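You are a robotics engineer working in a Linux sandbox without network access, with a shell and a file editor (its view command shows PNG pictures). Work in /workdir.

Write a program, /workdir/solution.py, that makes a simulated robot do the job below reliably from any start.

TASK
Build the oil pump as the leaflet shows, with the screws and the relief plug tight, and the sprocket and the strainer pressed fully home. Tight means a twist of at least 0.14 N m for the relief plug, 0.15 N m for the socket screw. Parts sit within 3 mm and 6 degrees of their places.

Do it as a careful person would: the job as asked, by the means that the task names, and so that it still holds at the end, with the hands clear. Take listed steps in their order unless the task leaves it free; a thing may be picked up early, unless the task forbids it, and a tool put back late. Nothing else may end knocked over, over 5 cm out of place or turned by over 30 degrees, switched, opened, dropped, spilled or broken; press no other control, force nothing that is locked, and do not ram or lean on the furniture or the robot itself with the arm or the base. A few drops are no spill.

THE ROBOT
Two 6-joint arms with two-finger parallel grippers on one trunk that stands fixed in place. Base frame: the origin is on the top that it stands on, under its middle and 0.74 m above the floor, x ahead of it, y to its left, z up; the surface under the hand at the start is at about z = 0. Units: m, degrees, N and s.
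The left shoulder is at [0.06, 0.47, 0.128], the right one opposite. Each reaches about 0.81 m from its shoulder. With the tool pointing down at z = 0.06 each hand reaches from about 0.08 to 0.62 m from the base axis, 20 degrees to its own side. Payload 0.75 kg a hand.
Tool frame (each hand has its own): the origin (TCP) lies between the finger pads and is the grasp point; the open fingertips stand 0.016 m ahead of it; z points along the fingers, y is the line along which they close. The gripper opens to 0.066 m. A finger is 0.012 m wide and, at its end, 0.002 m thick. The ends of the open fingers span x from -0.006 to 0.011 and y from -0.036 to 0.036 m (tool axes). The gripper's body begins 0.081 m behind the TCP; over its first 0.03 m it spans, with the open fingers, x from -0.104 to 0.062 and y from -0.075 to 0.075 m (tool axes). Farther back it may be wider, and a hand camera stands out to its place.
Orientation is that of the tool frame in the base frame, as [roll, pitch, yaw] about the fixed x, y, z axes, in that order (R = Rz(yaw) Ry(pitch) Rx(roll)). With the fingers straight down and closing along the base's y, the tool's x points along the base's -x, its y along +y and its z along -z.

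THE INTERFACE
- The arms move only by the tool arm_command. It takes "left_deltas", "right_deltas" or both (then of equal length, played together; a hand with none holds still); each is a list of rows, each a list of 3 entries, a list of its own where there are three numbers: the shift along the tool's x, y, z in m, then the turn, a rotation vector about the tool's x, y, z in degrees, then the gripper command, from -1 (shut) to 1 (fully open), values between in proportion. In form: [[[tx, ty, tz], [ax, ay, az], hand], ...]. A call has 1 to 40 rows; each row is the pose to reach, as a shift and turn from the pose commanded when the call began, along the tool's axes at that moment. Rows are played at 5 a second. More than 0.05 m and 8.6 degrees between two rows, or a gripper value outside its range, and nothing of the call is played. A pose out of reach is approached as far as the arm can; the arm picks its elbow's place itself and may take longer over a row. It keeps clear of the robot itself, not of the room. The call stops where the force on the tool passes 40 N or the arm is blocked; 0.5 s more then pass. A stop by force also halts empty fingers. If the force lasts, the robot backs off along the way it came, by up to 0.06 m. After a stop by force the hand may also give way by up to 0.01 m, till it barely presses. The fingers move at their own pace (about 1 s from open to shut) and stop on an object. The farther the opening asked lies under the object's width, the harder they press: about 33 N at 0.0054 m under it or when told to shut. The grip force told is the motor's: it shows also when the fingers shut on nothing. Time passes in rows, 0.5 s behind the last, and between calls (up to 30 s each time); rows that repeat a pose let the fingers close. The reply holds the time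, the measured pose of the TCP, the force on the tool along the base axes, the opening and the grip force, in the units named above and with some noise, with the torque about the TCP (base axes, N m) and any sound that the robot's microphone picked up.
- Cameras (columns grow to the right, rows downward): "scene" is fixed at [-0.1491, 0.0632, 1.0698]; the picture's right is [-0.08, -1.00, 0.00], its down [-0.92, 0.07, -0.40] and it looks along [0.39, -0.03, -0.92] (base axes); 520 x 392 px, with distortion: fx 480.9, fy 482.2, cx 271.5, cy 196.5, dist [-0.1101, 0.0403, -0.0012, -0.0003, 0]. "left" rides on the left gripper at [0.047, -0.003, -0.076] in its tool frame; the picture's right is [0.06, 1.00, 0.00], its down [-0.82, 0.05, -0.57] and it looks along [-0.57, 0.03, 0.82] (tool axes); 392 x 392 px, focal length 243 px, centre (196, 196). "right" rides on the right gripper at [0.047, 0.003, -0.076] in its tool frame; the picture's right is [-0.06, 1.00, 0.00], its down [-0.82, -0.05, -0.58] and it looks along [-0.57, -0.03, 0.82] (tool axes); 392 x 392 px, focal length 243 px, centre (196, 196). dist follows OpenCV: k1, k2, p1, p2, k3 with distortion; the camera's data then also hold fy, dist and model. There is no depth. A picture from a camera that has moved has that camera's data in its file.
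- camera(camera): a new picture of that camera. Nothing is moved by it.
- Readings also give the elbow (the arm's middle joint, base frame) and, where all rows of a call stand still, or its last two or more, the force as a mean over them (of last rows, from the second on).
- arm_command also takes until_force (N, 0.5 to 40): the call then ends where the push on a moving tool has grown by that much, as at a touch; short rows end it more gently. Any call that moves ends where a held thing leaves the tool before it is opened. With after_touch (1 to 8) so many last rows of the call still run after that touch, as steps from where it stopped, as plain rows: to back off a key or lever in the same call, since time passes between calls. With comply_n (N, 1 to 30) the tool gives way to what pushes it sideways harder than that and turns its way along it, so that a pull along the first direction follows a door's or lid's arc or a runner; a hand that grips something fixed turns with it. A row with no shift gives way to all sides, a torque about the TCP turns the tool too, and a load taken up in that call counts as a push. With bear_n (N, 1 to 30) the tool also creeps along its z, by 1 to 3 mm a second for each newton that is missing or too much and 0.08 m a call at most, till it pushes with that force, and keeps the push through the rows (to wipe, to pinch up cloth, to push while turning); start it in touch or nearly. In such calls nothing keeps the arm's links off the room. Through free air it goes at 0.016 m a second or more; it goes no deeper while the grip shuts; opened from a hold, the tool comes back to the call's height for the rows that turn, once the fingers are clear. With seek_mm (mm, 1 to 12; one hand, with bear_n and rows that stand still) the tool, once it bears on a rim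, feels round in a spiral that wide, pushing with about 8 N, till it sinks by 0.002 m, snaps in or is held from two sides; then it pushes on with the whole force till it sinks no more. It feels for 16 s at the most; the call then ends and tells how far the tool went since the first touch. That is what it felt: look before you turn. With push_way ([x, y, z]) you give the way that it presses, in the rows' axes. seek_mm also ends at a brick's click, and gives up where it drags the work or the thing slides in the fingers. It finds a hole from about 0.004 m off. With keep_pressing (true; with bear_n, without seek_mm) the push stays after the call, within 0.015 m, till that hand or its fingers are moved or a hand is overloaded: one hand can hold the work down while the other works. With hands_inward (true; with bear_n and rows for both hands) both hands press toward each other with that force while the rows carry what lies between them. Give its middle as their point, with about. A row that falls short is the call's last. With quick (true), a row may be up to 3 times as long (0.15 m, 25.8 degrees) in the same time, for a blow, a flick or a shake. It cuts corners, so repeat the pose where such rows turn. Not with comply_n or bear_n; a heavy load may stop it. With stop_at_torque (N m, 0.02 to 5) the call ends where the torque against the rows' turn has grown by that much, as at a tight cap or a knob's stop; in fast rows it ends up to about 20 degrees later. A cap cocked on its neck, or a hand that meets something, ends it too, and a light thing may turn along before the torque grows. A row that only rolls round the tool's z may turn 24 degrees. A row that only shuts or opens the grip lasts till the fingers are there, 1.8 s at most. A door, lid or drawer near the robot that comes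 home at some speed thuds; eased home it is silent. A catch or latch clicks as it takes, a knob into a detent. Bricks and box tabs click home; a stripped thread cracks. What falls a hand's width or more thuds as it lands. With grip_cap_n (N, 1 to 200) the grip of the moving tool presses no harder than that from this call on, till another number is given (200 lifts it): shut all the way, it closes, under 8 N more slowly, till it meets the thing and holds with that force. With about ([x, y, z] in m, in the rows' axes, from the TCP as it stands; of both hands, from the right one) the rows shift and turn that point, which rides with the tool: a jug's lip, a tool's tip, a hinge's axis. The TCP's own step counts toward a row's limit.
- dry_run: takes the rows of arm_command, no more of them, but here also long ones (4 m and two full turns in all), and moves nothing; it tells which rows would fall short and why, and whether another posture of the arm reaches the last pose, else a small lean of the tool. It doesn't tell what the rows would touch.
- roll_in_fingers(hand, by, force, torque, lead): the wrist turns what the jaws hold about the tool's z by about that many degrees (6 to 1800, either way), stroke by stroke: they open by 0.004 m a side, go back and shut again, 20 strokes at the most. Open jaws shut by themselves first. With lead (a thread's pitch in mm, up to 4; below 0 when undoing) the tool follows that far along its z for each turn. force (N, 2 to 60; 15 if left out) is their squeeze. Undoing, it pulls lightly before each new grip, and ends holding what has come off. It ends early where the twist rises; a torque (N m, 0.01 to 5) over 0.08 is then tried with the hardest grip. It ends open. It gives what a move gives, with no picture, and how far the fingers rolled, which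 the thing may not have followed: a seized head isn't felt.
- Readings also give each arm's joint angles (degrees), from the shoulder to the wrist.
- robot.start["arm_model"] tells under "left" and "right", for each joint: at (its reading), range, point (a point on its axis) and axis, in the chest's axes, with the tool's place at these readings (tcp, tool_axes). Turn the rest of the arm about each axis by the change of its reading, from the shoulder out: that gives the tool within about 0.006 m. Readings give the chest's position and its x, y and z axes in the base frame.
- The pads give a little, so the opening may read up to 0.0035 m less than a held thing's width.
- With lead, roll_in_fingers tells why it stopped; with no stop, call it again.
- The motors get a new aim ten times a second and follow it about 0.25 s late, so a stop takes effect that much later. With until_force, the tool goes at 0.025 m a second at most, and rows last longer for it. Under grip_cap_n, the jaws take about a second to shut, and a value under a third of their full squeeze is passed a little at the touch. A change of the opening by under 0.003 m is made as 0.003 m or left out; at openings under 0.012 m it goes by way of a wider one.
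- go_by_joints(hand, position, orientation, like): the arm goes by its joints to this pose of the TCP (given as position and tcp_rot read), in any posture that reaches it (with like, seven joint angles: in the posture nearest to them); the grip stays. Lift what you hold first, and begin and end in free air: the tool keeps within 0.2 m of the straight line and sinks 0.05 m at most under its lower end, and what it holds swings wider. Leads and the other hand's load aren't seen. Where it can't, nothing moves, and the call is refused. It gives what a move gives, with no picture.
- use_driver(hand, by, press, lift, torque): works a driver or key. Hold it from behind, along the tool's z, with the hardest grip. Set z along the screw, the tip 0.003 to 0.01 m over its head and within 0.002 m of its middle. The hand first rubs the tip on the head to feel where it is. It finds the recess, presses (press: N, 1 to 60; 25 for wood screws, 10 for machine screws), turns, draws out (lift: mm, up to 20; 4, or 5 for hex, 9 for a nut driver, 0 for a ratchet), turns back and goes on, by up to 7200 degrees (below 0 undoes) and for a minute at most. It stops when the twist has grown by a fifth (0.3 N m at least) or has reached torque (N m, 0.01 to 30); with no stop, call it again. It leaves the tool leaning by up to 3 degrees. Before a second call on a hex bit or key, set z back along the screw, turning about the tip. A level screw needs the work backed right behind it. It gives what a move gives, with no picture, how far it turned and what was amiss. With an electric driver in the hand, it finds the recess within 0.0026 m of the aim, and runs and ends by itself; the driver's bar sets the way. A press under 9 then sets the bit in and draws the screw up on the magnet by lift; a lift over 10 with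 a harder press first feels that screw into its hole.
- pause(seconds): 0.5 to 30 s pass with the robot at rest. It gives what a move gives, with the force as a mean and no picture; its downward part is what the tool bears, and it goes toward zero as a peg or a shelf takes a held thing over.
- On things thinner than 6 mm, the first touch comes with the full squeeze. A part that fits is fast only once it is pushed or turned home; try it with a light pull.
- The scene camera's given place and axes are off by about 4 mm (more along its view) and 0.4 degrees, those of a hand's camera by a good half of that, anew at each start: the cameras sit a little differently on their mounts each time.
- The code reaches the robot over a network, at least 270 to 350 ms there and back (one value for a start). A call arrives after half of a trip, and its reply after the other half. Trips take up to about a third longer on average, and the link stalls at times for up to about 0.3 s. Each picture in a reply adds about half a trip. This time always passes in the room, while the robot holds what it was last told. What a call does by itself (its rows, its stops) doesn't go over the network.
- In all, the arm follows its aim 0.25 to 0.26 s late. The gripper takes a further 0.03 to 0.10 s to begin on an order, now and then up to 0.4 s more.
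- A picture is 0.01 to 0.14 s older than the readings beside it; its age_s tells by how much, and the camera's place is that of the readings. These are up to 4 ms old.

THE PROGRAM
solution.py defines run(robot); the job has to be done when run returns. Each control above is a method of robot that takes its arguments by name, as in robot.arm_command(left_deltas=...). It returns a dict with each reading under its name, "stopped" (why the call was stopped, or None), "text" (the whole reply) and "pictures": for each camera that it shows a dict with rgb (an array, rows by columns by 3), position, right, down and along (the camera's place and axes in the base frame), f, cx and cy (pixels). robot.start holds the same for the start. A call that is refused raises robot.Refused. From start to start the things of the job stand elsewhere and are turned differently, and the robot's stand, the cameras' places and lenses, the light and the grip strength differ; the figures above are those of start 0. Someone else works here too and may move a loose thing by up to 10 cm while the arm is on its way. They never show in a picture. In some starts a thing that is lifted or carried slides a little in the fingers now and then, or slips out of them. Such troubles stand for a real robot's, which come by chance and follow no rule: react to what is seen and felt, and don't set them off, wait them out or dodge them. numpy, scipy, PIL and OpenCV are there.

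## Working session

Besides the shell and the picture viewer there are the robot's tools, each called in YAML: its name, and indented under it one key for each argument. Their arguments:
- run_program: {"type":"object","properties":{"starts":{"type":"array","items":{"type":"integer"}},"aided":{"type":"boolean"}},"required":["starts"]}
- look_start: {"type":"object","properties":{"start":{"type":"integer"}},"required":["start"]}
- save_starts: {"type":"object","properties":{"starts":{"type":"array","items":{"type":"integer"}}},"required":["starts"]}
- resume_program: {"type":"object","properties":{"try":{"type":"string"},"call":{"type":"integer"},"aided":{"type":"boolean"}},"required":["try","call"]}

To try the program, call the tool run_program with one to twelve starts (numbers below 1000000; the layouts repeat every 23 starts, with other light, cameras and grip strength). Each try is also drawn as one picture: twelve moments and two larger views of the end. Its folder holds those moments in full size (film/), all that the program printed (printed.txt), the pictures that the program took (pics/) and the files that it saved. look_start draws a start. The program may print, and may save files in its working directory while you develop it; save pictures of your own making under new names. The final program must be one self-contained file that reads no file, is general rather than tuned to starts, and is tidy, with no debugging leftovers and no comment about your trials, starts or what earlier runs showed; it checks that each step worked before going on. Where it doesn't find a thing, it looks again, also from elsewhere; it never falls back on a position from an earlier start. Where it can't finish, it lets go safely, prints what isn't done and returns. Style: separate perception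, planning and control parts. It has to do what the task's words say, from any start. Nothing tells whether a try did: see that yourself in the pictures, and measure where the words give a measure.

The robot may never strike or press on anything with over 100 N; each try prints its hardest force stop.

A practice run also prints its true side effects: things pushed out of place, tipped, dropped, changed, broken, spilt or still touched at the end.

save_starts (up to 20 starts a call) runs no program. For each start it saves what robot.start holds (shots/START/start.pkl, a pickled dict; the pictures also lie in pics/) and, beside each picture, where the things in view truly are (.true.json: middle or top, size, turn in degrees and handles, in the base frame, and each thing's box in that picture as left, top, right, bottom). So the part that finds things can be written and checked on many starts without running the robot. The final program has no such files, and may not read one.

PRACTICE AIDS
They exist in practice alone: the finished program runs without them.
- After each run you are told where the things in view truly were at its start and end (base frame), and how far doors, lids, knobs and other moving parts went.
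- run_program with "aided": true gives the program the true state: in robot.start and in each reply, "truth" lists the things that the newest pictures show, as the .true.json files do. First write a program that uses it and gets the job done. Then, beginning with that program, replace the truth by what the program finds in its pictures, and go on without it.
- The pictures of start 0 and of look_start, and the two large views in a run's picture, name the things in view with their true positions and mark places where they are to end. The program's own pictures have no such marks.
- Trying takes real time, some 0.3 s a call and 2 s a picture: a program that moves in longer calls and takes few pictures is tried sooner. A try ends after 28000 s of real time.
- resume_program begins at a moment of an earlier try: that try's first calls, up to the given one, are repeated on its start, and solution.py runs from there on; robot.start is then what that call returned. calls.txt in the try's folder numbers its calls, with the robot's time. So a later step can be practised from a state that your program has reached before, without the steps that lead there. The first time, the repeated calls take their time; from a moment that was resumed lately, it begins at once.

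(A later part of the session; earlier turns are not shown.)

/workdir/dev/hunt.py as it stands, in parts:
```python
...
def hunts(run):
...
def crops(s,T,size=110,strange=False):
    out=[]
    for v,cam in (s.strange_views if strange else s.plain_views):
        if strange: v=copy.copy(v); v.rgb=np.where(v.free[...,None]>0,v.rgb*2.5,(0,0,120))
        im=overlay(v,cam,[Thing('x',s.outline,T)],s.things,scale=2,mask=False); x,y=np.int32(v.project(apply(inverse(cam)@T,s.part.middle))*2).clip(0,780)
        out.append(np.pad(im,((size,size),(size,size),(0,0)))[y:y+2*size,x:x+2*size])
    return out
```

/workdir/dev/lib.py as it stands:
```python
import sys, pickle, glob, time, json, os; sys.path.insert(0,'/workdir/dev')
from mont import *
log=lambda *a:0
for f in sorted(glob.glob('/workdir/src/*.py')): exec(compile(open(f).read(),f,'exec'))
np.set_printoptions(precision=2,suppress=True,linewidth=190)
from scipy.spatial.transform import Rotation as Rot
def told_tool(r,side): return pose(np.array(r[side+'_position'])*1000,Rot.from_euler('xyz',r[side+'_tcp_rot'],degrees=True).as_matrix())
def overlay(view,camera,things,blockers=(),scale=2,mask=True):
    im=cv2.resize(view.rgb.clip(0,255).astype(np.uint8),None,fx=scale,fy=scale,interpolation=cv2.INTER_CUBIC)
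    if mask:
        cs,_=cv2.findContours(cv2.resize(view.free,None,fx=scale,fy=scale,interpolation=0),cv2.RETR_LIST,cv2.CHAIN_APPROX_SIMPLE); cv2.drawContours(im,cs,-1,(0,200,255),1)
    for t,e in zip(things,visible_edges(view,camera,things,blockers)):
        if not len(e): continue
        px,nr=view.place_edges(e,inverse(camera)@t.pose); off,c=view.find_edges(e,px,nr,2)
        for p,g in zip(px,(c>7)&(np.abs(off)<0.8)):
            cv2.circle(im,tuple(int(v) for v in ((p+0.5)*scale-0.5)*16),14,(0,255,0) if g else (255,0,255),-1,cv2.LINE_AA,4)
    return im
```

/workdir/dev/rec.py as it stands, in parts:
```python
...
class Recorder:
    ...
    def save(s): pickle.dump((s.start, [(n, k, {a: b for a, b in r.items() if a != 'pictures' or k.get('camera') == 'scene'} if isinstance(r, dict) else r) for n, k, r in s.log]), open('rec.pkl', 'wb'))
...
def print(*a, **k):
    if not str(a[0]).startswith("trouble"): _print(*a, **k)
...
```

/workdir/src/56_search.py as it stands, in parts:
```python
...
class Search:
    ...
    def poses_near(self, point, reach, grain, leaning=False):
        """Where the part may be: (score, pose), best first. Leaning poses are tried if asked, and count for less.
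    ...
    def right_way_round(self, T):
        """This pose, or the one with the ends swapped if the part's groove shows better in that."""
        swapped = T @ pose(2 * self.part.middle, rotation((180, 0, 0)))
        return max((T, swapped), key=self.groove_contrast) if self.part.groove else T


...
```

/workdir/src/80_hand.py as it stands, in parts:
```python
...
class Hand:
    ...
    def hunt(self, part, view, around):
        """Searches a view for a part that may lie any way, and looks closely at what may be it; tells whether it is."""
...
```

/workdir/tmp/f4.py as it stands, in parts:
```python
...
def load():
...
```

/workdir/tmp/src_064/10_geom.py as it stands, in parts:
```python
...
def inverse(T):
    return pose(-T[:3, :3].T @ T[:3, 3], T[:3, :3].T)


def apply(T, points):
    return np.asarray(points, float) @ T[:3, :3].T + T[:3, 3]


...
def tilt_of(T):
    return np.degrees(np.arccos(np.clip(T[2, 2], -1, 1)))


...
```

```bash
cd /workdir; awk '$1>=125 && $1<=200' runs/064_start127/log.txt | grep -v "route\|dry" | cut -c1-210 | head -70
```

```text
 126    277   look#31 (0.9, 257) [-1.04  0.63  0.49  0.04  0.12  0.22] true-believed [1.04 0.48 1.56] yaw 59.0 (150.2) tilt 89 z [0.016, 0.07]
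 128    281     line_up 1 [-0.13 -0.75  0.   -0.23  0.08 -0.22]
 130    285   DOWN [ 0.12 -1.84  3.88 -0.45 -0.09 -0.19] F [-0.4 -1.3  2.8] open 35.8
 135    295   look#32 (0.6, 214) [-0.51  0.62  0.2  -0.02 -0.08 -0.09] 
 137    302   look#33 None [0. 0. 0. 0. 0. 0.] 
 139    308   look#34 (0.66, 369) [-0.77  0.71  0.11 -0.02  0.07  0.06] 
 141    312   look#35 (0.57, 256) [ 0.04  0.15  0.06  0.06 -0.01  0.06] 
 141    312   HUNT idler gear rough 0 score 0.68 filled 0.62 at [ 59.67 117.25  18.41] tilt 79.22 true-believed [-0.52  0.19  0.22] yaw 58.0 (76.9) tilt 90 z [-0.008, 0.046]
 141    312 idler gear left cost 14.06 tool [ 172.32   -1.11 -109.45] turn None tilt 90
 144    329   look#36 (0.91, 216) [-0.3  -1.44 -0.28  0.16 -0.26 -0.07] 
 146    332   look#37 (0.84, 127) [-0.02 -0.32 -0.25 -0.01  0.04  0.04] 
 146    332     line_up 0 [ 0.58 -1.18  0.   -0.14  0.01 -0.21]
 147    335     line_up 0 [-0.19 -0.27  0.    0.04  0.06  0.06]
 148    337   gripped idler gear 23.2 moved [-0.15 -0.15  0.08 -0.09  0.03  0.01]
 148    337 TROUBLE the fingers have missed the idler gear ['fit', 'fetch', 'pick', 'close_on']
 153    349   look#38 (0.77, 691) [-0.57  1.12  0.56 -0.12  0.07  0.07] 
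 155    357   look#39 None [0. 0. 0. 0. 0. 0.] 
 157    362   look#40 (0.72, 398) [-0.36  0.3  -0.03  0.05  0.01  0.02] 
 159    365   look#41 (0.63, 292) [-0.27  0.2   0.07  0.01  0.01  0.01] 
 159    365   HUNT idler gear rough 0 score 0.74 filled 0.64 at [ 58.28 117.96  17.2 ] tilt 89.96 true-believed [ 0.87 -0.53  1.43] yaw 71.0 (83.1) tilt 90 z [-0.008, 0.046]
 159    365 idler gear left cost 13.8 tool [179.95 -15.   172.95] turn None tilt 90
 161    374   look#42 (0.86, 251) [ 0.47 -0.6   0.03 -0.06  0.02  0.02] 
 163    377   look#43 (0.98, 94) [-0.38  0.05 -0.15  0.02 -0.1  -0.  ] 
 163    377     line_up 0 [ 0.77 -1.79  0.   -0.16 -0.08 -0.05]
 166    384     line_up 2 [ 0.51 -0.53  0.   -0.08 -0.04  0.08]
 167    385   gripped idler gear 36.6 moved [-0.11  0.11  0.08 -0.02 -0.02 -0.03]
 167    385 TROUBLE the fingers have missed the idler gear ['fit', 'fetch', 'pick', 'close_on']
 172    397   look#44 (1.0, 58) [-0.13  0.    0.1   0.02  0.   -0.18] 
 174    403   look#45 None [0. 0. 0. 0. 0. 0.] 
 176    408   look#46 (0.68, 364) [-0.55  0.62  0.24 -0.02 -0.02  0.06] 
 178    411   look#47 (0.56, 246) [-0.06  0.12  0.18  0.01 -0.   -0.01] 
 178    411   HUNT idler gear rough 0 score 0.75 filled 0.61 at [ 57.39 116.42  17.43] tilt 89.97 true-believed [-0.24  0.02  1.19] yaw 172.0 (88.9) tilt 90 z [0.0, 0.038]
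 178    411 idler gear left cost 13.84 tool [-179.97   -0.01   -1.34] turn None tilt 90
 180    422   look#48 None [0. 0. 0. 0. 0. 0.] 
 182    425   look#49 None [0. 0. 0. 0. 0. 0.] 
 183    428     line_up 1 [-0.19 -0.07  0.    0.47  0.    0.06]
 184    430     line_up 0 [ 0.43  0.49  0.    0.05 -0.12 -0.1 ]
 185    432   gripped idler gear 36.4 moved [-0.34  0.01  0.1   0.   -0.12  0.1 ]
 185    432 TROUBLE the fingers have missed the idler gear ['fit', 'fetch', 'pick', 'close_on']
 190    446 END
```

```bash
cd /workdir; cat dev/hunt.py; sed -n 55,100p src/30_things.py; grep -n "def resting" -A16 src/*.py; ls runs/*/hunts.pkl | wc -l
```

```text
exec(open('/workdir/dev/lib.py').read())
def hunts(run):
    st=pickle.load(open(f'runs/{run}/rec.pkl','rb'))[0]
    class R: start=st
    for h in pickle.load(open(f'runs/{run}/hunts.pkl','rb')):
        bench=Bench(); bench.trunk=Thing('robot',trunk_shape([(60,470,0),(60,-470,0)])); th=dict(h['things'])
        for t in bench.fixtures()+bench.parts: t.pose=th.get(t.name)
        part=bench.part(h['name']); s=Search(bench,part)
        for pic,cam,M,op in h['pics']:
            v=View(pic); v.free=1-v.silhouette(fingers_shape(op),inverse(M),3); s.add(v,cam)
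        part.pose,part.where=h['T'],ASTRAY
        yield h,bench,part,s,[Planner(Arm(R,side),bench) for side in ('left','right')]
def crops(s,T,size=110,strange=False):
    out=[]
    for v,cam in (s.strange_views if strange else s.plain_views):
        if strange: v=copy.copy(v); v.rgb=np.where(v.free[...,None]>0,v.rgb*2.5,(0,0,120))
        im=overlay(v,cam,[Thing('x',s.outline,T)],s.things,scale=2,mask=False); x,y=np.int32(v.project(apply(inverse(cam)@T,s.part.middle))*2).clip(0,780)
        out.append(np.pad(im,((size,size),(size,size),(0,0)))[y:y+2*size,x:x+2*size])
    return out


def drive_gear_shape():
    return with_teeth(rod_shape(92).wall(0, 0, 5.9, 50, 88, ANY, 0), 13)


def idler_gear_shape():
    return with_teeth(Shape(), 0).hole(0, 0, 5.95, 23.6)


def dowel_shape():
    s = Shape().turned((3, 0), (4, 1.1), (4, 22.9), (3, 24)).wall(0, 0, 3.9, 3, 22, ANY, 0)
    return s.ring(0, 0, 3.6, 22.9, ANY, 0, 16, shows=FAR_SIDE).ring(0, 0, 3.9, 0.7, ANY, 0, 16)


def piston_shape():
    s = Shape().cylinder(0, 0, 7, 0, 22).ring(0, 0, 7.1, 21.3, BRIGHT, 1).ring(0, 0, 7, 0.5, ANY, 0)
    return s.ring(0, 0, 7, 5.2, ANY, 0).ring(0, 0, 7, 7.3, ANY, 0)


def spring_shape():
    return Shape().cylinder(0, 0, 6, 0, 21).ring(0, 0, 5.9, 20.5, GREEN, 1, shows=FAR_SIDE).wall(0, 0, 6.1, 12, 20, GREEN, 1)


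def plug_shape():
    head = arc(0, 0, 13.8, count=7)
    s = Shape().cylinder(0, 0, 7, 0, 6).ring(0, 0, 7, 0.3, ANY, 0)
    return s.prism(head, 6, 19).edge(head, 18.9, BRIGHT, 1, count=48)


def cover_shape():
    rib = np.array([(-3.1, 2), (-3.1, -41), (3.1, -41), (3.1, 2)])
    s = Shape().prism(rectangle(42, 58, 12), 0, 9.2).edge(rectangle(41.9, 57.6, 11.9), 9.2, BRIGHT, 1, count=150)
    for x, y in SCREWS_AT:
        s.hole(x, y, 4.5, 9.2, 16)
    for x, y in DOWELS_AT:
        s.hole(x, y, 4.3, 9.2, 16)
    s.cylinder(*SHAFT_AT, 13.6, 9.2, 26.7).ring(*SHAFT_AT, 13.6, 26.6, BRIGHT, 1, 30).hole(*SHAFT_AT, 6.2, 26.6)
    return s.prism(rib, 9.2, 18.3).edge(rib, 18.3, BRIGHT, 1, count=30).edge(rib, 9.2, BRIGHT, -1, count=30)


def screw_shape():
    s = Shape().turned((3.2, 0), (3.9, 0.8), (3.9, 20)).turned((6.5, 20), (6.5, 27.4), (5.9, 28))
    return s.ring(0, 0, 3.9, 0.7, ANY, 0, 16).ring(0, 0, 6.5, 27.5, BRIGHT, 1).hole(0, 0, 3.1, 27.5, 12)


src/45_fit.py:173:def resting(shape, tilt, turn):
src/45_fit.py-174-    """The pose of a shape that rests on a level place at the origin, leaning by tilt toward the heading of turn."""
src/45_fit.py-175-    R = rotation((0, 0, turn)) @ rotation((0, tilt, 0))
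src/45_fit.py-176-    middle = R[:, 2] * shape.corners()[:, 2].max() / 2
src/45_fit.py-177-    return pose((-middle[0], -middle[1], -(shape.corners() @ R[2]).min()), R)
src/45_fit.py-178-
src/45_fit.py-179-
src/45_fit.py-180-def grid_over(area, grain):
src/45_fit.py-181-    """Points of the bench, from the lowest x and y of an area to its highest."""
src/45_fit.py-182-    return np.stack(np.meshgrid(*(np.arange(a, b, grain) for a, b in zip(*area)), [0.0]), -1).reshape(-1, 3)
src/45_fit.py-183-
src/45_fit.py-184-
src/45_fit.py-185-def in_sight(view, camera, places, blockers):
src/45_fit.py-186-    near_free = cv2.dilate(view.free, np.ones((41, 41)))
src/45_fit.py-187-    pixels = view.project(apply(inverse(camera), places)).clip(0, (view.width - 1, view.height - 1))
src/45_fit.py-188-    seen = near_free[tuple(np.int32(pixels).T[::-1])] > 0
src/45_fit.py-189-    for thing in blockers:
41
```

```bash
cd /workdir; sed -i "s/bench=Bench(); bench.trunk=Thing('robot',trunk_shape(\[(60,470,0),(60,-470,0)\]));/bench=Bench([(60,470,0),(60,-470,0)]);/" dev/hunt.py; grep -n "Bench()" dev/*.py tmp/*.py | head -5; sed -n 44,54p src/30_things.py; cat > tmp/h1.py <<'E'
exec(open('/workdir/dev/hunt.py').read())
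rows=[]
for h,bench,part,s,pl in hunts('064_start127'):
    if not h['truth']: continue
    c=apply(h['shift']@h['T'],part.middle); t=min(h['truth'],key=lambda t:np.linalg.norm(np.array(t['centre'])*1000-c))
    if np.linalg.norm(np.array(t['centre'])*1000-c)>15: continue
    print(part.name,t, h['T'][:3,2]); cr=crops(s,h['T']); cr+= [np.zeros_like(cr[0])]*(3-len(cr)); c2=crops(s,h['T'],strange=True); c2+=[np.zeros_like(cr[0])]*(3-len(c2)); rows.append(np.hstack(cr+c2))
Image.fromarray(np.vstack(rows)).save('tmp/a.png')
E
python tmp/h1.py
```

```text
tmp/f4.py:6:            shots=[]; bench=Bench(); bench.trunk=Thing('robot',trunk_shape([(60,470,0),(60,-470,0)])); th=dict(a['things'])
tmp/same.py:7:    bench=Bench(); bench.trunk=Thing('robot',trunk_shape([(60,470,0),(60,-470,0)]))
tmp/solution_063.py:2291:        self.robot, self.bench = robot, Bench()
tmp/solution_065.py:2342:        self.robot, self.bench = robot, Bench()
    s = Shape().turned((5, 0), (6, 1), (6, length - 1.2), (4.8, length))
    return s.ring(0, 0, 5.95, length - 1.4, BRIGHT, 1).ring(0, 0, 5.9, 0.7, ANY, 0)


def with_teeth(shape, z):
    outline = toothed(9, [(11.95, 2.8), (15.5, 2.7), (18.3, 1.4)])
    return shape.cylinder(0, 0, 17, z, z + 24).edge(outline, z + 23.8, BRIGHT, 1, count=135)


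def pin_shape():
    return rod_shape(37).wall(0, 0, 5.9, 3, 35, ANY, 0)
idler gear {'name': 'idler gear', 'centre': [0.353, 0.192, 0.019], 'size': [0.038, 0.038, 0.024], 'yaw': 94.0, 'tilt': 90, 'foot_top_z': [-0.008, 0.046]} [-1.   -0.05  0.  ]
idler gear {'name': 'idler gear', 'centre': [0.061, 0.109, 0.019], 'size': [0.038, 0.038, 0.024], 'yaw': 58.0, 'tilt': 90, 'foot_top_z': [-0.008, 0.046]} [0.35 0.92 0.19]
idler gear {'name': 'idler gear', 'centre': [0.061, 0.109, 0.019], 'size': [0.038, 0.038, 0.024], 'yaw': 71.0, 'tilt': 90, 'foot_top_z': [-0.008, 0.046]} [0.12 0.99 0.  ]
idler gear {'name': 'idler gear', 'centre': [0.059, 0.108, 0.019], 'size': [0.038, 0.038, 0.024], 'yaw': 172.0, 'tilt': 90, 'foot_top_z': [0.0, 0.038]} [0.02 1.   0.  ]Traceback (most recent call last):
  File "/workdir/tmp/h1.py", line 8, in <module>
    Image.fromarray(np.vstack(rows)).save('tmp/a.png')
    ^^^^^
NameError: name 'Image' is not defined
```

View /workdir/tmp/a.png

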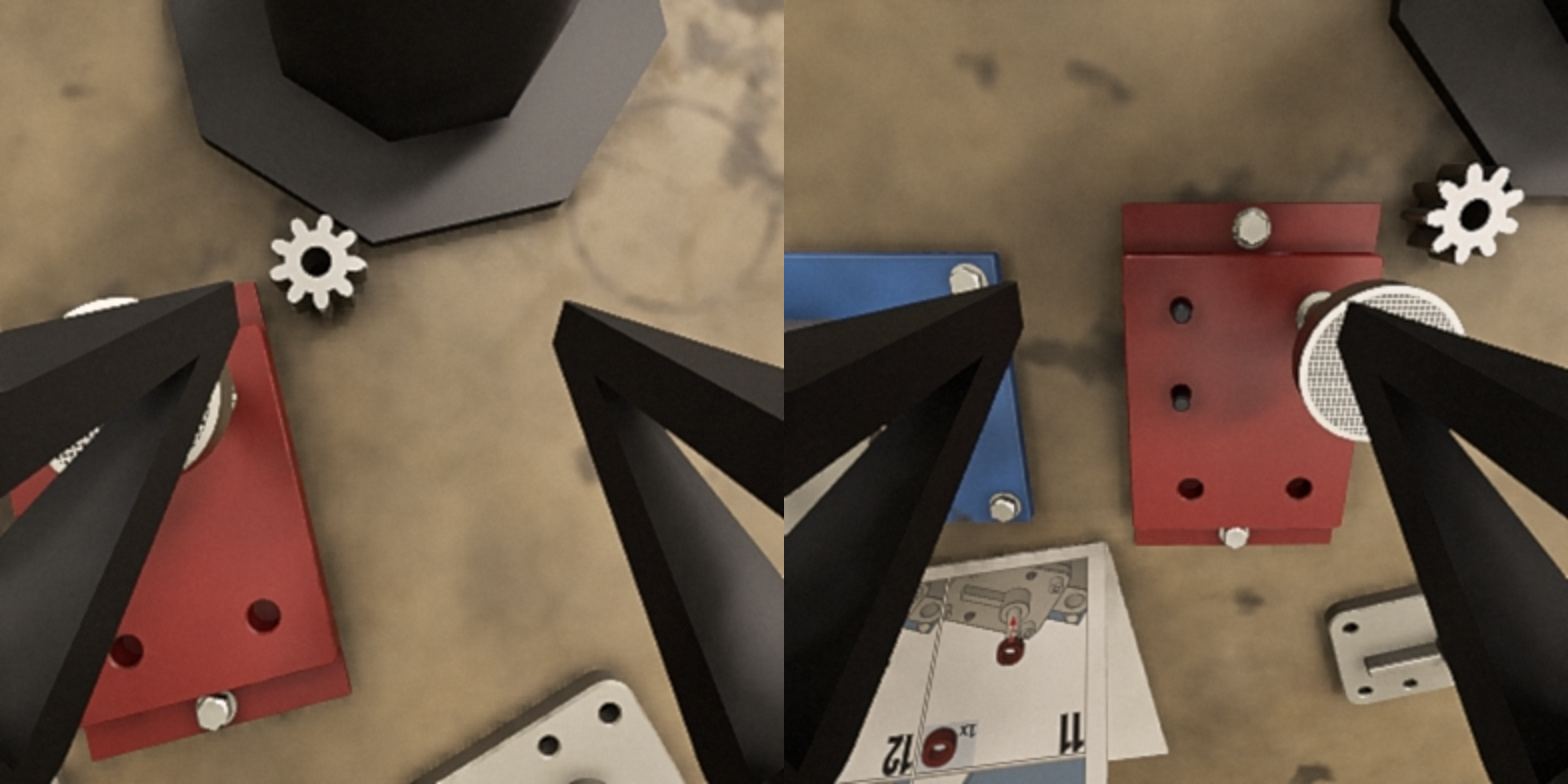

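```bash
cd /workdir; sed -i '1a from PIL import Image' dev/hunt.py; python tmp/h1.py >/dev/null
```

```text
(no output)
```

View /workdir/tmp/a.png

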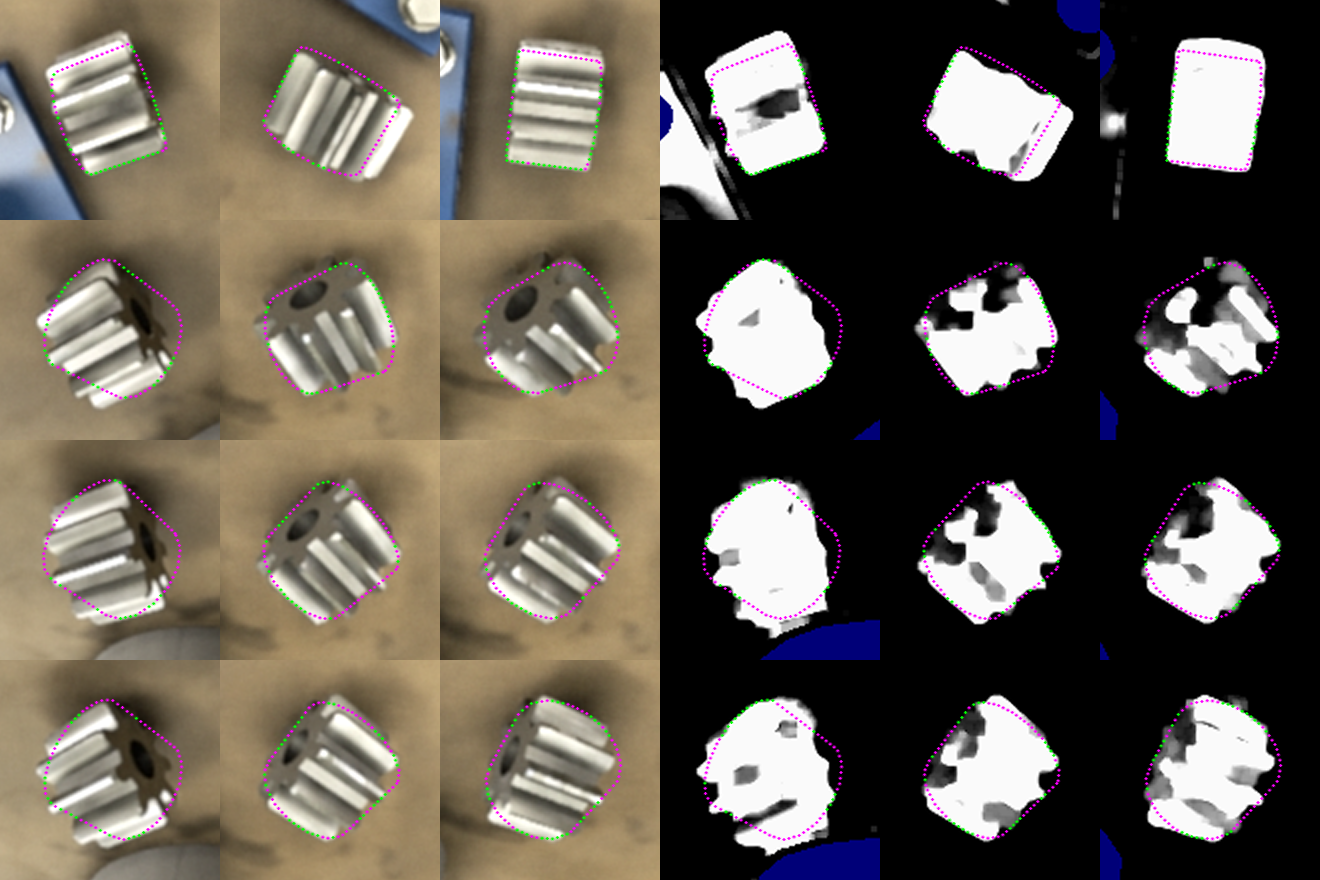

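```bash
cd /workdir; nproc; cat > tmp/h2.py <<'E'
exec(open('/workdir/dev/hunt.py').read())
from multiprocessing import Pool
def one(run):
    out=[]
    try:
      for k,(h,bench,part,s,pl) in enumerate(hunts(run)):
        if not h['truth']: continue
        r=apply(h['shift']@h['rough'],part.middle); t=min(h['truth'],key=lambda t:np.linalg.norm(np.array(t['centre'])*1000-r))
        tc=apply(inverse(h['shift']),np.array(t['centre'])*1000)
        if np.linalg.norm(tc-apply(h['rough'],part.middle))>22: continue
        if any(np.linalg.norm(apply(p.pose,p.middle)-tc)<5 for p in bench.parts if p is not part and p.pose is not None): continue
        t0=time.time(); f=s.poses_near(apply(h['rough'],part.middle),24,1.5,leaning=True)
        if not f: continue
        sc,T=f[0]; T=s.right_way_round(T); tl=tilt_of(T); dt=abs(tl-t['tilt'])
        if part.reversible: dt=min(dt,abs(180-tl-t['tilt']))
        out.append((run,k,part.name,round(sc,2),round(float(np.linalg.norm(apply(T,part.middle)-tc)),1),round(tl),t['tilt'],round(dt),tc.round(),round(time.time()-t0,1),T))
    except Exception as e: print(run,repr(e)[:80])
    return out
runs=[f.split('/')[1] for f in sorted(glob.glob('runs/*/hunts.pkl'))]
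with Pool(int(os.environ.get('N',4))) as p: res=sum(p.map(one,runs,1),[])
pickle.dump(res,open(sys.argv[1],'wb'))
bad=[r for r in res if r[3]<0.55 or r[4]>3.2 or r[7]>15]
print(len(res),len(bad))
for r in bad: print(*r[:-1])
E
export OMP_NUM_THREADS=1; time python tmp/h2.py tmp/h_base.pkl
```

```text
2
179 31
042_start10 1 relief plug 0.96 5.4 0 180 180 [ 274. -226.   11.] 8.3
042_start11 1 screw 2 0.91 3.3 81 81 0 [ -14. -189.    5.] 5.5
047_start1 0 screw 1 0.4 1.0 0 0 0 [ 202. -105.   18.] 5.8
047_start36 0 screw 2 0.39 1.0 0 0 0 [230.  57.  63.] 5.2
047_start36 3 screw 2 0.41 1.1 0 0 0 [230.  57.  63.] 5.3
047_start36 5 screw 2 0.44 0.9 0 0 0 [230.  57.  63.] 5.2
047_start36 12 screw 2 0.41 1.0 0 0 0 [230.  57.  63.] 5.2
047_start36 17 screw 2 0.41 1.0 0 0 0 [230.  57.  63.] 5.4
047_start36 27 screw 2 0.43 1.0 0 0 0 [230.  57.  63.] 5.4
047_start36 32 screw 2 0.44 1.0 0 0 0 [230.  57.  63.] 5.3
047_start36 36 screw 2 0.43 0.9 0 0 0 [230.  57.  63.] 5.6
047_start36 42 screw 2 0.43 1.1 0 0 0 [230.  57.  63.] 5.5
047_start36 48 screw 2 0.43 0.9 0 0 0 [230.  57.  63.] 5.4
047_start36 54 screw 2 0.45 0.9 0 0 0 [230.  57.  63.] 5.4
047_start36 59 screw 2 0.44 1.1 0 0 0 [230.  57.  63.] 5.7
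047_start36 64 screw 2 0.44 1.0 0 0 0 [230.  57.  63.] 5.3
047_start36 68 screw 2 0.42 0.9 0 0 0 [230.  57.  63.] 5.3
052_start46 0 idler gear 0.82 4.8 90 90 0 [268. 461.  18.] 8.0
052_start47 0 dowel 1 1.0 12.2 90 90 0 [196. 289.  19.] 6.0
052_start47 1 dowel 1 1.26 13.7 0 180 0 [ 74. 121.  12.] 4.9
052_start47 2 relief plug 1.11 11.9 0 0 0 [ 225. -178.   19.] 10.6
052_start53 4 strainer 0.45 31.4 76 73 3 [135. 371.  19.] 13.2
052_start53 14 strainer 0.51 5.0 76 73 3 [135. 371.  19.] 13.5
052_start53 16 strainer 0.46 14.6 76 73 3 [135. 371.  19.] 13.4
052_start56 0 drive gear 0.88 3.8 90 88 2 [329. 258.  19.] 13.5
057_start75 1 relief spring 0.96 10.4 0 0 0 [ 273. -136.   15.] 5.9
064_start117 5 screw 4 0.92 3.5 81 81 0 [ 122. -245.    5.] 5.6
064_start130 4 relief spring 0.8 2.5 17 36 19 [ 183. -135.   12.] 4.6
064_start130 6 relief plug 0.82 2.0 0 47 47 [ 192. -129.   11.] 8.4
064_start131 2 screw 3 0.5 2.8 69 105 36 [262. -42.   9.] 5.9
064_start131 6 screw 3 0.61 9.4 180 105 75 [262. -42.   9.] 5.6
real	7m6.590s
user	13m30.729s
sys	0m4.523s
```

```bash
cd /workdir; cat > tmp/h3.py <<'E'
exec(open('/workdir/dev/hunt.py').read())
rows=[]
for a in sys.argv[1:]:
    run,k=a.split(':')
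    for i,(h,bench,part,s,pl) in enumerate(hunts(run)):
        if i!=int(k): continue
        f=s.poses_near(apply(h['rough'],part.middle),24,1.5,leaning=True); T=s.right_way_round(f[0][1])
        print(a,part.name,[(round(sc,2),round(tilt_of(T))) for sc,T in f[:12]])
        cr=crops(s,T,90); cr+= [np.zeros_like(cr[0])]*(3-len(cr)); c2=crops(s,T,90,strange=True); c2+=[np.zeros_like(cr[0])]*(3-len(c2)); rows.append(np.hstack(cr+c2))
Image.fromarray(np.vstack(rows)).save('tmp/a.png')
E
OMP_NUM_THREADS=1 python tmp/h3.py 064_start130:6 042_start10:1 064_start131:2 064_start131:6 052_start53:14 052_start46:0
```

```text
064_start130:6 relief plug [(np.float64(0.82), 0), (np.float64(0.81), 0), (np.float64(0.79), 47), (np.float64(0.78), 61), (np.float64(0.76), 0), (np.float64(0.73), 38), (np.float64(0.73), 12), (np.float64(0.72), 47), (np.float64(0.72), 0), (np.float64(0.71), 47), (np.float64(0.7), 11), (np.float64(0.68), 52)]
042_start10:1 relief plug [(np.float64(0.96), 0), (np.float64(0.89), 90), (np.float64(0.89), 47), (np.float64(0.86), 175), (np.float64(0.84), 90), (np.float64(0.82), 4), (np.float64(0.82), 47), (np.float64(0.77), 21), (np.float64(0.75), 0), (np.float64(0.74), 0), (np.float64(0.71), 103), (np.float64(0.7), 2)]
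064_start131:2 screw 3 [(np.float64(0.5), 69), (np.float64(0.47), 180), (np.float64(0.46), 101), (np.float64(0.43), 65), (np.float64(0.43), 70), (np.float64(0.43), 0), (np.float64(0.33), 81), (np.float64(0.32), 81), (np.float64(0.31), 4), (np.float64(0.26), 81), (np.float64(0.23), 171), (np.float64(0.22), 0)]
064_start131:6 screw 3 [(np.float64(0.61), 180), (np.float64(0.58), 0), (np.float64(0.5), 94), (np.float64(0.49), 171), (np.float64(0.45), 0), (np.float64(0.42), 74), (np.float64(0.41), 168), (np.float64(0.39), 81), (np.float64(0.39), 0), (np.float64(0.38), 1), (np.float64(0.38), 4), (np.float64(0.38), 4)]
052_start53:14 strainer [(np.float64(0.51), 76), (np.float64(0.4), 76), (np.float64(0.39), 76), (np.float64(0.37), 76), (np.float64(0.24), 79), (np.float64(0.23), 76), (np.float64(0.2), 79), (np.float64(0.19), 74), (np.float64(0.16), 81), (np.float64(0.13), 78), (np.float64(0.13), 0), (np.float64(0.11), 0)]
052_start46:0 idler gear [(np.float64(0.82), 90), (np.float64(0.81), 96), (np.float64(0.79), 95), (np.float64(0.78), 96), (np.float64(0.77), 90), (np.float64(0.75), 90), (np.float64(0.72), 84), (np.float64(0.72), 84), (np.float64(0.72), 84), (np.float64(0.72), 84), (np.float64(0.71), 90), (np.float64(0.71), 90)]
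```

View /workdir/tmp/a.png

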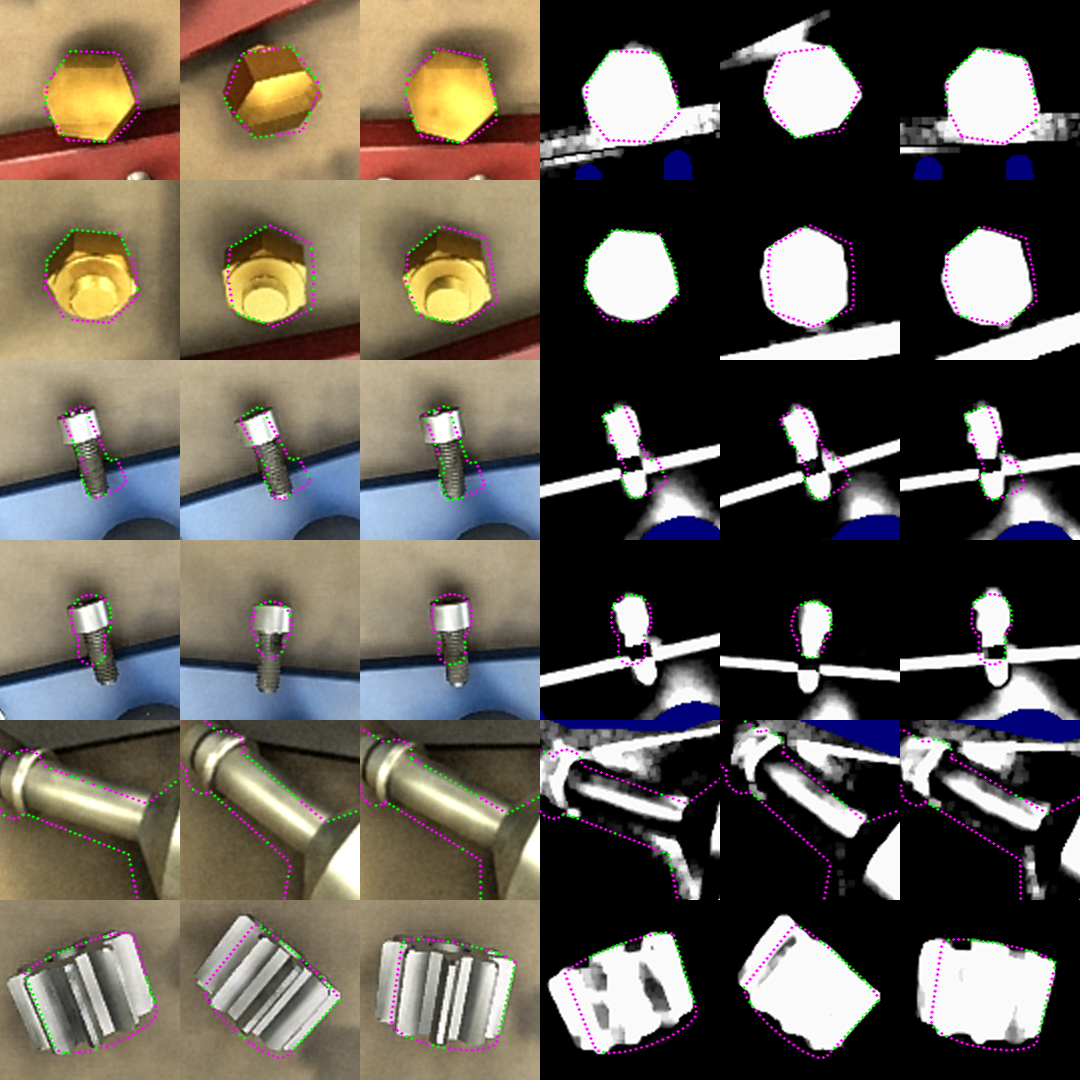

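```bash
cd /workdir; grep -n "def arc" -A5 src/*.py; grep -n "def toothed" -A12 src/*.py; sed -n 1,172p src/45_fit.py; sed -n 1,88p src/40_view.py | grep -n "def silhouette" -A16
```

```text
src/10_geom.py:113:def arc(x, y, r, start=0.0, end=360.0, count=None):
src/10_geom.py-114-    """Points on a circle's arc, counterclockwise."""
src/10_geom.py-115-    count = count or max(3, int(abs(end - start) / 360 * max(24, 3 * r)) + 1)
src/10_geom.py-116-    a = np.radians(np.linspace(start, end, count))
src/10_geom.py-117-    return np.c_[x + r * np.cos(a), y + r * np.sin(a)]
src/10_geom.py-118-
src/10_geom.py:133:def toothed(count, flank):
src/10_geom.py-134-    """The closed outline of a wheel with a tooth on its x axis; a flank is (radius, half width) from root to tip."""
src/10_geom.py-135-    flank = np.asarray(flank, float)
src/10_geom.py-136-    tooth = np.vstack([flank * (1, -1), flank[::-1]])
src/10_geom.py-137-    return np.vstack([tooth @ rotation((0, 0, 360 * k / count))[:2, :2].T for k in range(count)] + [tooth[:1]])
src/10_geom.py-138-
src/10_geom.py-139-
class Thing:
    """A shape, where it is believed to be, and how well that is known (an information matrix of its pose)."""

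    def __init__(self, name, shape, at=None, spread=None):
        self.name, self.shape = name, shape
        self.pose = np.eye(4) if at is None else at
        self.information = None if spread is None else information_of(spread)


def information_of(spread):
    return np.diag(1.0 / np.asarray(spread, float) ** 2)


def visible_edges(view, camera, things, blockers=()):
    """The edge samples of each thing, in its own frame, that this camera pose can see."""
    eye, found = camera[:3, 3], []
    for thing in things:
        local_eye = apply(inverse(thing.pose), eye)
        edges = thing.shape.edges_from(local_eye)
        points = apply(inverse(camera) @ thing.pose, edges[:, :3])
        shows = ((local_eye - edges[:, :3]) * edges[:, 6:9]).sum(1) * edges[:, 11] <= 0
        found.append(edges[view.is_free(view.project(points)) & (points[:, 2] > 20) & shows])
    probes = np.vstack([apply(t.pose, e[:, :3] + 0.7 * e[:, 6:9] + 0.5 * UP) for t, e in zip(things, found)])
    seen = np.ones(len(probes), bool)
    for thing in [*things, *blockers]:
        back = inverse(thing.pose)
        seen[seen] = ~thing.shape.hides(apply(back, eye), apply(back, probes[seen]))
    return [e[keep] for e, keep in zip(found, np.split(seen, np.cumsum([len(e) for e in found])[:-1]))]


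class Fit:
    """Moves the camera, some things, or both, till their edges lie on those of the picture."""

    EDGE_NOISE = 0.8
    MIN_CONTRAST = 7.0

    def __init__(self, view, camera, things, camera_information=None, moving=(), blockers=()):
        self.view, self.camera, self.blockers = view, camera, blockers
        self.things = [Thing(t.name, t.shape, t.pose) for t in things]
        self.moving = [things.index(t) for t in moving]
        self.priors = [(t.pose, t.information) for t in moving]
        self.priors.append((camera, information_of([1e-4] * 6) if camera_information is None else camera_information))
        self.bloom = 0.0
        self.covariance, self.matched, self.expected = None, {}, {}

    def run(self, reaches, camera=None):
        """Searches within each reach in turn, from the believed camera pose or from the given one."""
        edges, self.camera = None, self.camera if camera is None else camera
        for turn, reach in enumerate(reaches):
            if edges is None or turn == len(reaches) // 2:
                edges = visible_edges(self.view, self.camera, self.things, self.blockers)
            self.improve(edges, reach)
        return self

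    def improve(self, edges, reach):
        size = 6 * len(self.priors) + 1
        rows, offsets, weights = [np.zeros((0, size))], [[]], [[]]
        for index, (thing, own) in enumerate(zip(self.things, edges)):
            self.expected[thing.name], self.matched[thing.name] = len(own), 0
            if not len(own):
                continue
            in_camera = inverse(self.camera) @ thing.pose
            pixels, normals = self.view.place_edges(own, in_camera)
            swell = own[:, 10] * (own[:, 9] == BRIGHT)
            offset, contrast = self.view.find_edges(own, pixels + normals * (self.bloom * swell)[:, None], normals, reach)
            seen = apply(in_camera, own[:, :3])
            pull = np.c_[normals, -(normals * seen[:, :2]).sum(1) / seen[:, 2]] * self.view.focal[0] / seen[:, 2:]
            pull, points = pull @ self.camera[:3, :3].T, apply(thing.pose, own[:, :3])
            J = np.zeros((len(own), size))
            J[:, -7:-1] = -np.c_[pull, np.radians(np.cross(points - self.camera[:3, 3], pull))]
            J[:, -1] = swell
            if index in self.moving:
                k = 6 * self.moving.index(index)
                J[:, k:k + 6] = np.c_[pull, np.radians(np.cross(points - thing.pose[:3, 3], pull))]
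            strong = contrast > self.MIN_CONTRAST
            self.matched[thing.name] = int((strong & (np.abs(offset) < 0.8)).sum())
            rows.append(J)
            offsets.append(offset)
            weights.append(strong * np.minimum(contrast / 30, 1))
        self.solve(np.vstack(rows), np.concatenate(offsets), np.concatenate(weights) / self.EDGE_NOISE ** 2, reach)

    def solve(self, J, offsets, weights, reach):
        poses = [self.things[i].pose for i in self.moving] + [self.camera]
        prior, pull = np.zeros((J.shape[1],) * 2), np.zeros(J.shape[1])
        for k, (now, (before, information)) in enumerate(zip(poses, self.priors)):
            block = slice(6 * k, 6 * k + 6)
            prior[block, block], pull[block] = information, information @ difference(before, now)
        prior[-1, -1] = 1 / 0.15 ** 2
        pull[-1] = -prior[-1, -1] * self.bloom
        step = np.zeros(J.shape[1])
        for scale in (1.0, 0.5, 0.3, 0.25):
            w = weights / (1 + ((offsets - J @ step) / max(scale * reach, 0.45)) ** 2)
            H = prior + J.T @ (J * w[:, None])
            step = np.linalg.solve(H, pull + J.T @ (w * offsets))
        for k, index in enumerate(self.moving):
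            self.things[index].pose = nudged(poses[k], step[6 * k:6 * k + 6])
        self.camera, self.bloom = nudged(self.camera, step[-7:-1]), self.bloom + step[-1]
        self.covariance = np.linalg.inv(H)

    def share(self, *things):
        """Which part of the edges that should show was found, of the given things or of all."""
        names = [t.name for t in things or self.things]
        return sum(self.matched[n] for n in names) / max(sum(self.expected[n] for n in names), 1)

    def count(self):
        return sum(self.matched.values())

    def pose_of(self, thing):
        return next(t.pose for t in self.things if t.name == thing.name)

    def covariance_of(self, thing):
        k = 6 * [self.things[i].name for i in self.moving].index(thing.name)
        return self.covariance[k:k + 6, k:k + 6]


class Evidence:
    """The blurred slopes of a picture, for scoring many placements of edges at once."""

    def __init__(self, view, blur):
        soft = cv2.GaussianBlur(view.rgb, (0, 0), blur)
        channels = np.concatenate([soft @ view.MIX.T.astype(np.float32), soft.mean(2, keepdims=True)], axis=2)
        slopes = np.stack(np.gradient(channels, axis=(1, 0)), -1) * view.free[..., None, None] * (blur / 12)
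        slopes[[0, -1]] = slopes[:, [0, -1]] = 0
        self.view, self.slopes = view, slopes.reshape(-1, 2)

    def score(self, edges, points, tangents, outwards):
        """How well each placement shows; points are placements by samples by 3, all in the camera's frame."""
        view = self.view
        x, y, z = np.moveaxis(points.astype(np.float32), -1, 0)
        x, y = x / np.maximum(z, 1), y / np.maximum(z, 1)
        column = np.int32((x * float(view.focal[0]) + float(view.centre[0] + 0.5)).clip(0, view.width - 1))
        row = np.int32((y * float(view.focal[1]) + float(view.centre[1] + 0.5)).clip(0, view.height - 1))
        slope = self.slopes[(row * view.width + column) * (ANY + 1) + edges[:, 9].astype(np.int32)]
        (tx, ty, tz), (ox, oy, oz) = np.float32(tangents.T), np.float32(outwards.T)
        nx, ny = ty - y * tz, x * tz - tx
        drop = (slope[..., 0] * nx + slope[..., 1] * ny) / np.hypot(nx, ny).clip(1e-6)
        drop *= -np.sign(nx * (ox - x * oz) + ny * (oy - y * oz))
        drop = np.where(edges[:, 10] == 0, np.abs(drop), drop * np.float32(edges[:, 10]))
        return np.tanh(np.maximum(drop, 0)).mean(-1)


def best_apart(candidates, scores, distance, count):
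    """Indices of the best candidates that differ from each other by more than the distance."""
    scores, chosen = scores.astype(float), []
    while len(chosen) < count and np.isfinite(scores).any():
        chosen.append(int(scores.argmax()))
        scores[np.abs(candidates - candidates[chosen[-1]]).max(1) <= distance] = -np.inf
    return chosen


def some_of(rows, count):
    return rows[np.linspace(0, len(rows) - 1, min(count, len(rows))).astype(int)]


def edges_in(frame, edges):
    """Edge samples in another frame."""
    return np.c_[apply(frame, edges[:, :3]), edges[:, 3:6] @ frame[:3, :3].T, edges[:, 6:9] @ frame[:3, :3].T, edges[:, 9:]]


def likely_turns(view, camera, things, span, count):
    """Camera poses, turned by up to span from the given one, from which the things' edges show best."""
    seen = zip(things, visible_edges(view, camera, things))
    edges = some_of(np.vstack([edges_in(inverse(camera) @ t.pose, e) for t, e in seen]), 200)
    if len(edges) < 30:
        return []
    pan, roll = np.arange(-span, span + 0.1, 0.7), np.arange(-0.7 * span, 0.7 * span + 0.1, 1.4)
    turns = np.array([(a, b, c) for a in pan for b in pan for c in roll])
    matrices = np.array([rotation(t) for t in turns])
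    scores = Evidence(view, 2.5).score(edges, edges[:, :3] @ matrices, edges[:, 3:6], edges[:, 6:9])
    return [camera @ pose(R=matrices[i]) for i in best_apart(turns, scores, 1.5, count)]


35:    def silhouette(self, shape, in_camera, margin=0, solids=slice(None)):
36-        mask = np.zeros_like(self.free)
37-        for points, _ in shape.solids[solids]:
38-            pixels = self.project(apply(in_camera, points)).clip(-2000, 2000)
39-            cv2.fillConvexPoly(mask, cv2.convexHull(np.int32(pixels.round())), 1)
40-        if margin:
41-            mask = cv2.dilate(mask, cv2.getStructuringElement(cv2.MORPH_ELLIPSE, (2 * margin + 1,) * 2))
42-        return mask
43-
44-    def is_free(self, pixels):
45-        column, row = np.int32(pixels[..., 0].round()), np.int32(pixels[..., 1].round())
46-        inside = (column >= 3) & (column < self.width - 3) & (row >= 3) & (row < self.height - 3)
47-        return inside & (self.free[row.clip(0, self.height - 1), column.clip(0, self.width - 1)] > 0)
48-
49-    def colours(self, pixels):
50-        flat = pixels.reshape(-1, 2)
51-        values = [map_coordinates(self.smooth[..., c], (flat[:, 1], flat[:, 0]), order=1, mode="nearest")
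```

```bash
cd /workdir; grep -n "def pointing_down" -A6 src/10_geom.py; grep -h "gripped relief plug" runs/064*/log.txt | head -5; cat > tmp/h4.py <<'E'
exec(open('/workdir/dev/hunt.py').read())
# all plug hunts with truth
for run in [f.split('/')[1] for f in sorted(glob.glob('runs/*/hunts.pkl'))]:
    for i,h in enumerate(pickle.load(open(f'runs/{run}/hunts.pkl','rb'))):
        if h['name'] in ('relief plug','idler gear') and h['truth']:
            t=h['truth'][0]; d=np.linalg.norm(apply(h['shift']@h['T'],(0,0,10))-np.array(t['centre'])*1000)
            if d<15: print(run,i,h['name'],t['tilt'],t['yaw'],t['centre'],t['foot_top_z'],round(tilt_of(h['T'])))
E
python tmp/h4.py
```

```text
80:def pointing_down(yaw, pitch=0.0):
81-    """The tool's axes with the fingers down, leaning forward by pitch; its camera is on the side away from yaw."""
82-    return rotation((0, 0, yaw)) @ rotation((0, -pitch, 0)) @ np.diag([-1.0, 1.0, -1.0])
83-
84-
85-def yaw_of(T):
86-    return np.degrees(np.arctan2(T[1, 0] - T[0, 1], T[0, 0] + T[1, 1]))
 333    663   gripped relief plug 22.7 moved [ 0.29  0.05  0.14 -0.01  0.1   0.1 ]
 342    674   gripped relief plug 23.0 moved [ 0.2   0.1   0.13 -0.01  0.07 -0.02]
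 370    720   gripped relief plug 23.0 moved [-0.03  0.04 -0.21  0.03  0.01 -0.07]
 324    637   gripped relief plug 23.0 moved [ 0.24 -0.06  0.05  0.04  0.09 -0.  ]
 396    826   gripped relief plug 22.8 moved [-0.19  0.19  0.16 -0.   -0.06 -0.12]
042_start10 1 relief plug 180 -12.0 [0.271, -0.229, 0.01] [0.0, 0.02] 0
042_start17 1 idler gear 0 -70.0 [0.01, 0.275, 0.012] [0.0, 0.024] 0
042_start5 0 idler gear 0 -66.0 [0.139, 0.185, 0.012] [0.0, 0.024] 0
047_start12 0 idler gear 90 -121.0 [0.259, 0.486, 0.019] [-0.004, 0.041] 90
051_start59 0 relief plug 0 -88.0 [0.225, -0.178, 0.019] [0.009, 0.029] 0
052_start46 0 idler gear 90 -99.0 [0.261, 0.467, 0.018] [-0.006, 0.042] 90
052_start47 2 relief plug 0 -36.0 [0.225, -0.178, 0.019] [0.009, 0.029] 0
064_start123 0 idler gear 180 73.0 [0.137, 0.194, 0.012] [0.0, 0.024] 0
064_start124 2 idler gear 90 -125.0 [0.208, 0.431, 0.019] [-0.004, 0.041] 90
064_start124 3 idler gear 90 90.0 [0.129, 0.188, 0.018] [-0.008, 0.044] 90
064_start125 0 idler gear 0 -113.0 [0.378, 0.15, 0.012] [0.0, 0.024] 0
064_start127 0 idler gear 90 94.0 [0.353, 0.192, 0.019] [-0.008, 0.046] 90
064_start127 1 idler gear 90 58.0 [0.061, 0.109, 0.019] [-0.008, 0.046] 79
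064_start127 2 idler gear 90 71.0 [0.061, 0.109, 0.019] [-0.008, 0.046] 90
064_start127 3 idler gear 90 172.0 [0.059, 0.108, 0.019] [0.0, 0.038] 90
064_start130 6 relief plug 47 -170.0 [0.183, -0.117, 0.011] [-0.006, 0.029] 0
```

```bash
cd /workdir; grep -n "def plug_shape" -A5 src/30_things.py tmp/src_060/30_things.py; awk '/CHECKPOINT 10 /{f=1} /CHECKPOINT 12 /{f=0} f' runs/062_start101/log.txt | grep -v "route\|line_up" | cut -c1-200 | head -60
```

```text
src/30_things.py:79:def plug_shape():
src/30_things.py-80-    head = arc(0, 0, 13.8, count=7)
src/30_things.py-81-    s = Shape().cylinder(0, 0, 7, 0, 6).ring(0, 0, 7, 0.3, ANY, 0)
src/30_things.py-82-    return s.prism(head, 6, 19).edge(head, 18.9, BRIGHT, 1, count=48)
src/30_things.py-83-
src/30_things.py-84-
--
tmp/src_060/30_things.py:79:def plug_shape():
tmp/src_060/30_things.py-80-    head = arc(0, 0, 13.8, count=7)
tmp/src_060/30_things.py-81-    s = Shape().cylinder(0, 0, 7, 0, 6).ring(0, 0, 7, 0.3, ANY, 0)
tmp/src_060/30_things.py-82-    return s.prism(head, 6, 19).edge(head, 18.9, BRIGHT, 1, count=48)
tmp/src_060/30_things.py-83-
tmp/src_060/30_things.py-84-
 274    518 CHECKPOINT 10 fit the relief spring call 274
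 274    518 relief plug right cost 1.03 tool [179.9  -13.96 -29.92] turn 300.0 tilt 0.0
 276    523   look#61 (0.99, 236) [ 0.28 -0.05 -1.15  0.08  0.19 -0.15] 
 278    526   look#62 (0.89, 161) [-0.05  0.22 -0.11  0.04  0.04  0.01] 
 284    536   gripped relief plug 22.9 moved [ 0.44 -0.13  0.1   0.03  0.1  -0.09]
 289    545   look#63 (0.91, 378) [ 0.04 -0.08  0.58 -0.2   0.06 -0.02] true-believed [-0.16  0.2   0.07] yaw -90.0 (-59.9) tilt 0 z [0.09, 0.11]
 289    545   grasp#64 0.57 16 [-0.15  0.04 -0.15  0.01 -0.08  0.02]
 291    548   look#65 (0.89, 302) [-0.03  0.09 -0.06  0.04  0.01 -0.03] true-believed [-0.06 -0.12 -0.46] yaw -91.0 (-59.9) tilt 4 z [0.062, 0.085]
 291    548   grasp#66 0.4 12 [ 0.57 -0.    0.15 -0.01 -0.06  0.  ]
 295    556   dipped 63.5 [-0.4   0.   -1.01 -0.35  0.22 -0.64] F [-0.5 -0.2  0.2] open 22.9
 296    558   lowered 62 [-0.38  0.1   0.48  0.03  0.12  0.34] F [2.5 8.3 3.3] open 22.9
 297    560   pressed 4 62 [-0.38  0.1   0.38  0.03  0.12  0.34] F [-0.6 -0.5  4.7] open 22.9
 298    562   pressed 8 62 [-0.48  0.09  0.38  0.02  0.12  0.34] F [ 0.5 -0.4  8.7] open 22.9
 302    568   look#67 (0.91, 428) [-0.13 -0.61  0.06 -0.13  0.08  0.01] 
 302    568   measured relief plug [(0.71, -0.1), (0.71, 0.9)] true-believed [0.01 0.16 0.56] yaw -90.0 (-60.2) tilt 0 z [0.062, 0.082]
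 302    568 CHECKPOINT 11 fit the relief plug call 302
 303    574     stroke ...................................................................
 305    578   look#68 (0.82, 1041) [ 0.01 -0.19 -0.47  0.2   0.01  0.02] 
 308    582   look#69 (0.77, 863) [-0.01  0.12  0.04 -0.02 -0.02 -0.02] 
 314    596   stroke 299.11 open 22.9 twist 0.07 z 60.87
 316    601   back -0.07
 323    615   stroke 299.54 open 22.9 twist 0.04 z 59.73
 325    620   back -0.02
 332    635   stroke 299.52 open 22.9 twist 0.02 z 58.6
 334    640   back -0.01
 343    654   look#70 (0.77, 858) [ 0.05  0.1  -0.02  0.02  0.    0.  ] 
 351    669     ! left {'stop_at_torque': 0.1} stopped in row 11 (left hand): the torque grew by the amount asked; the commanded pose is now the measured one stopped in row 11 (left hand): the torque 
 352    670   stroke 180.16 open 22.9 twist -0.03 z 58
 358    683   look#71 (0.78, 883) [ 0.06 -0.21 -0.03 -0.02  0.    0.  ] 
 363    691      wound [0.27 0.59] open 23.0 walked [0.1  0.04 0.01]
 364    692   stroke 5.16 open 23.0 twist 0.08 z 58
 366    696 TWIST relief plug 0.43
```

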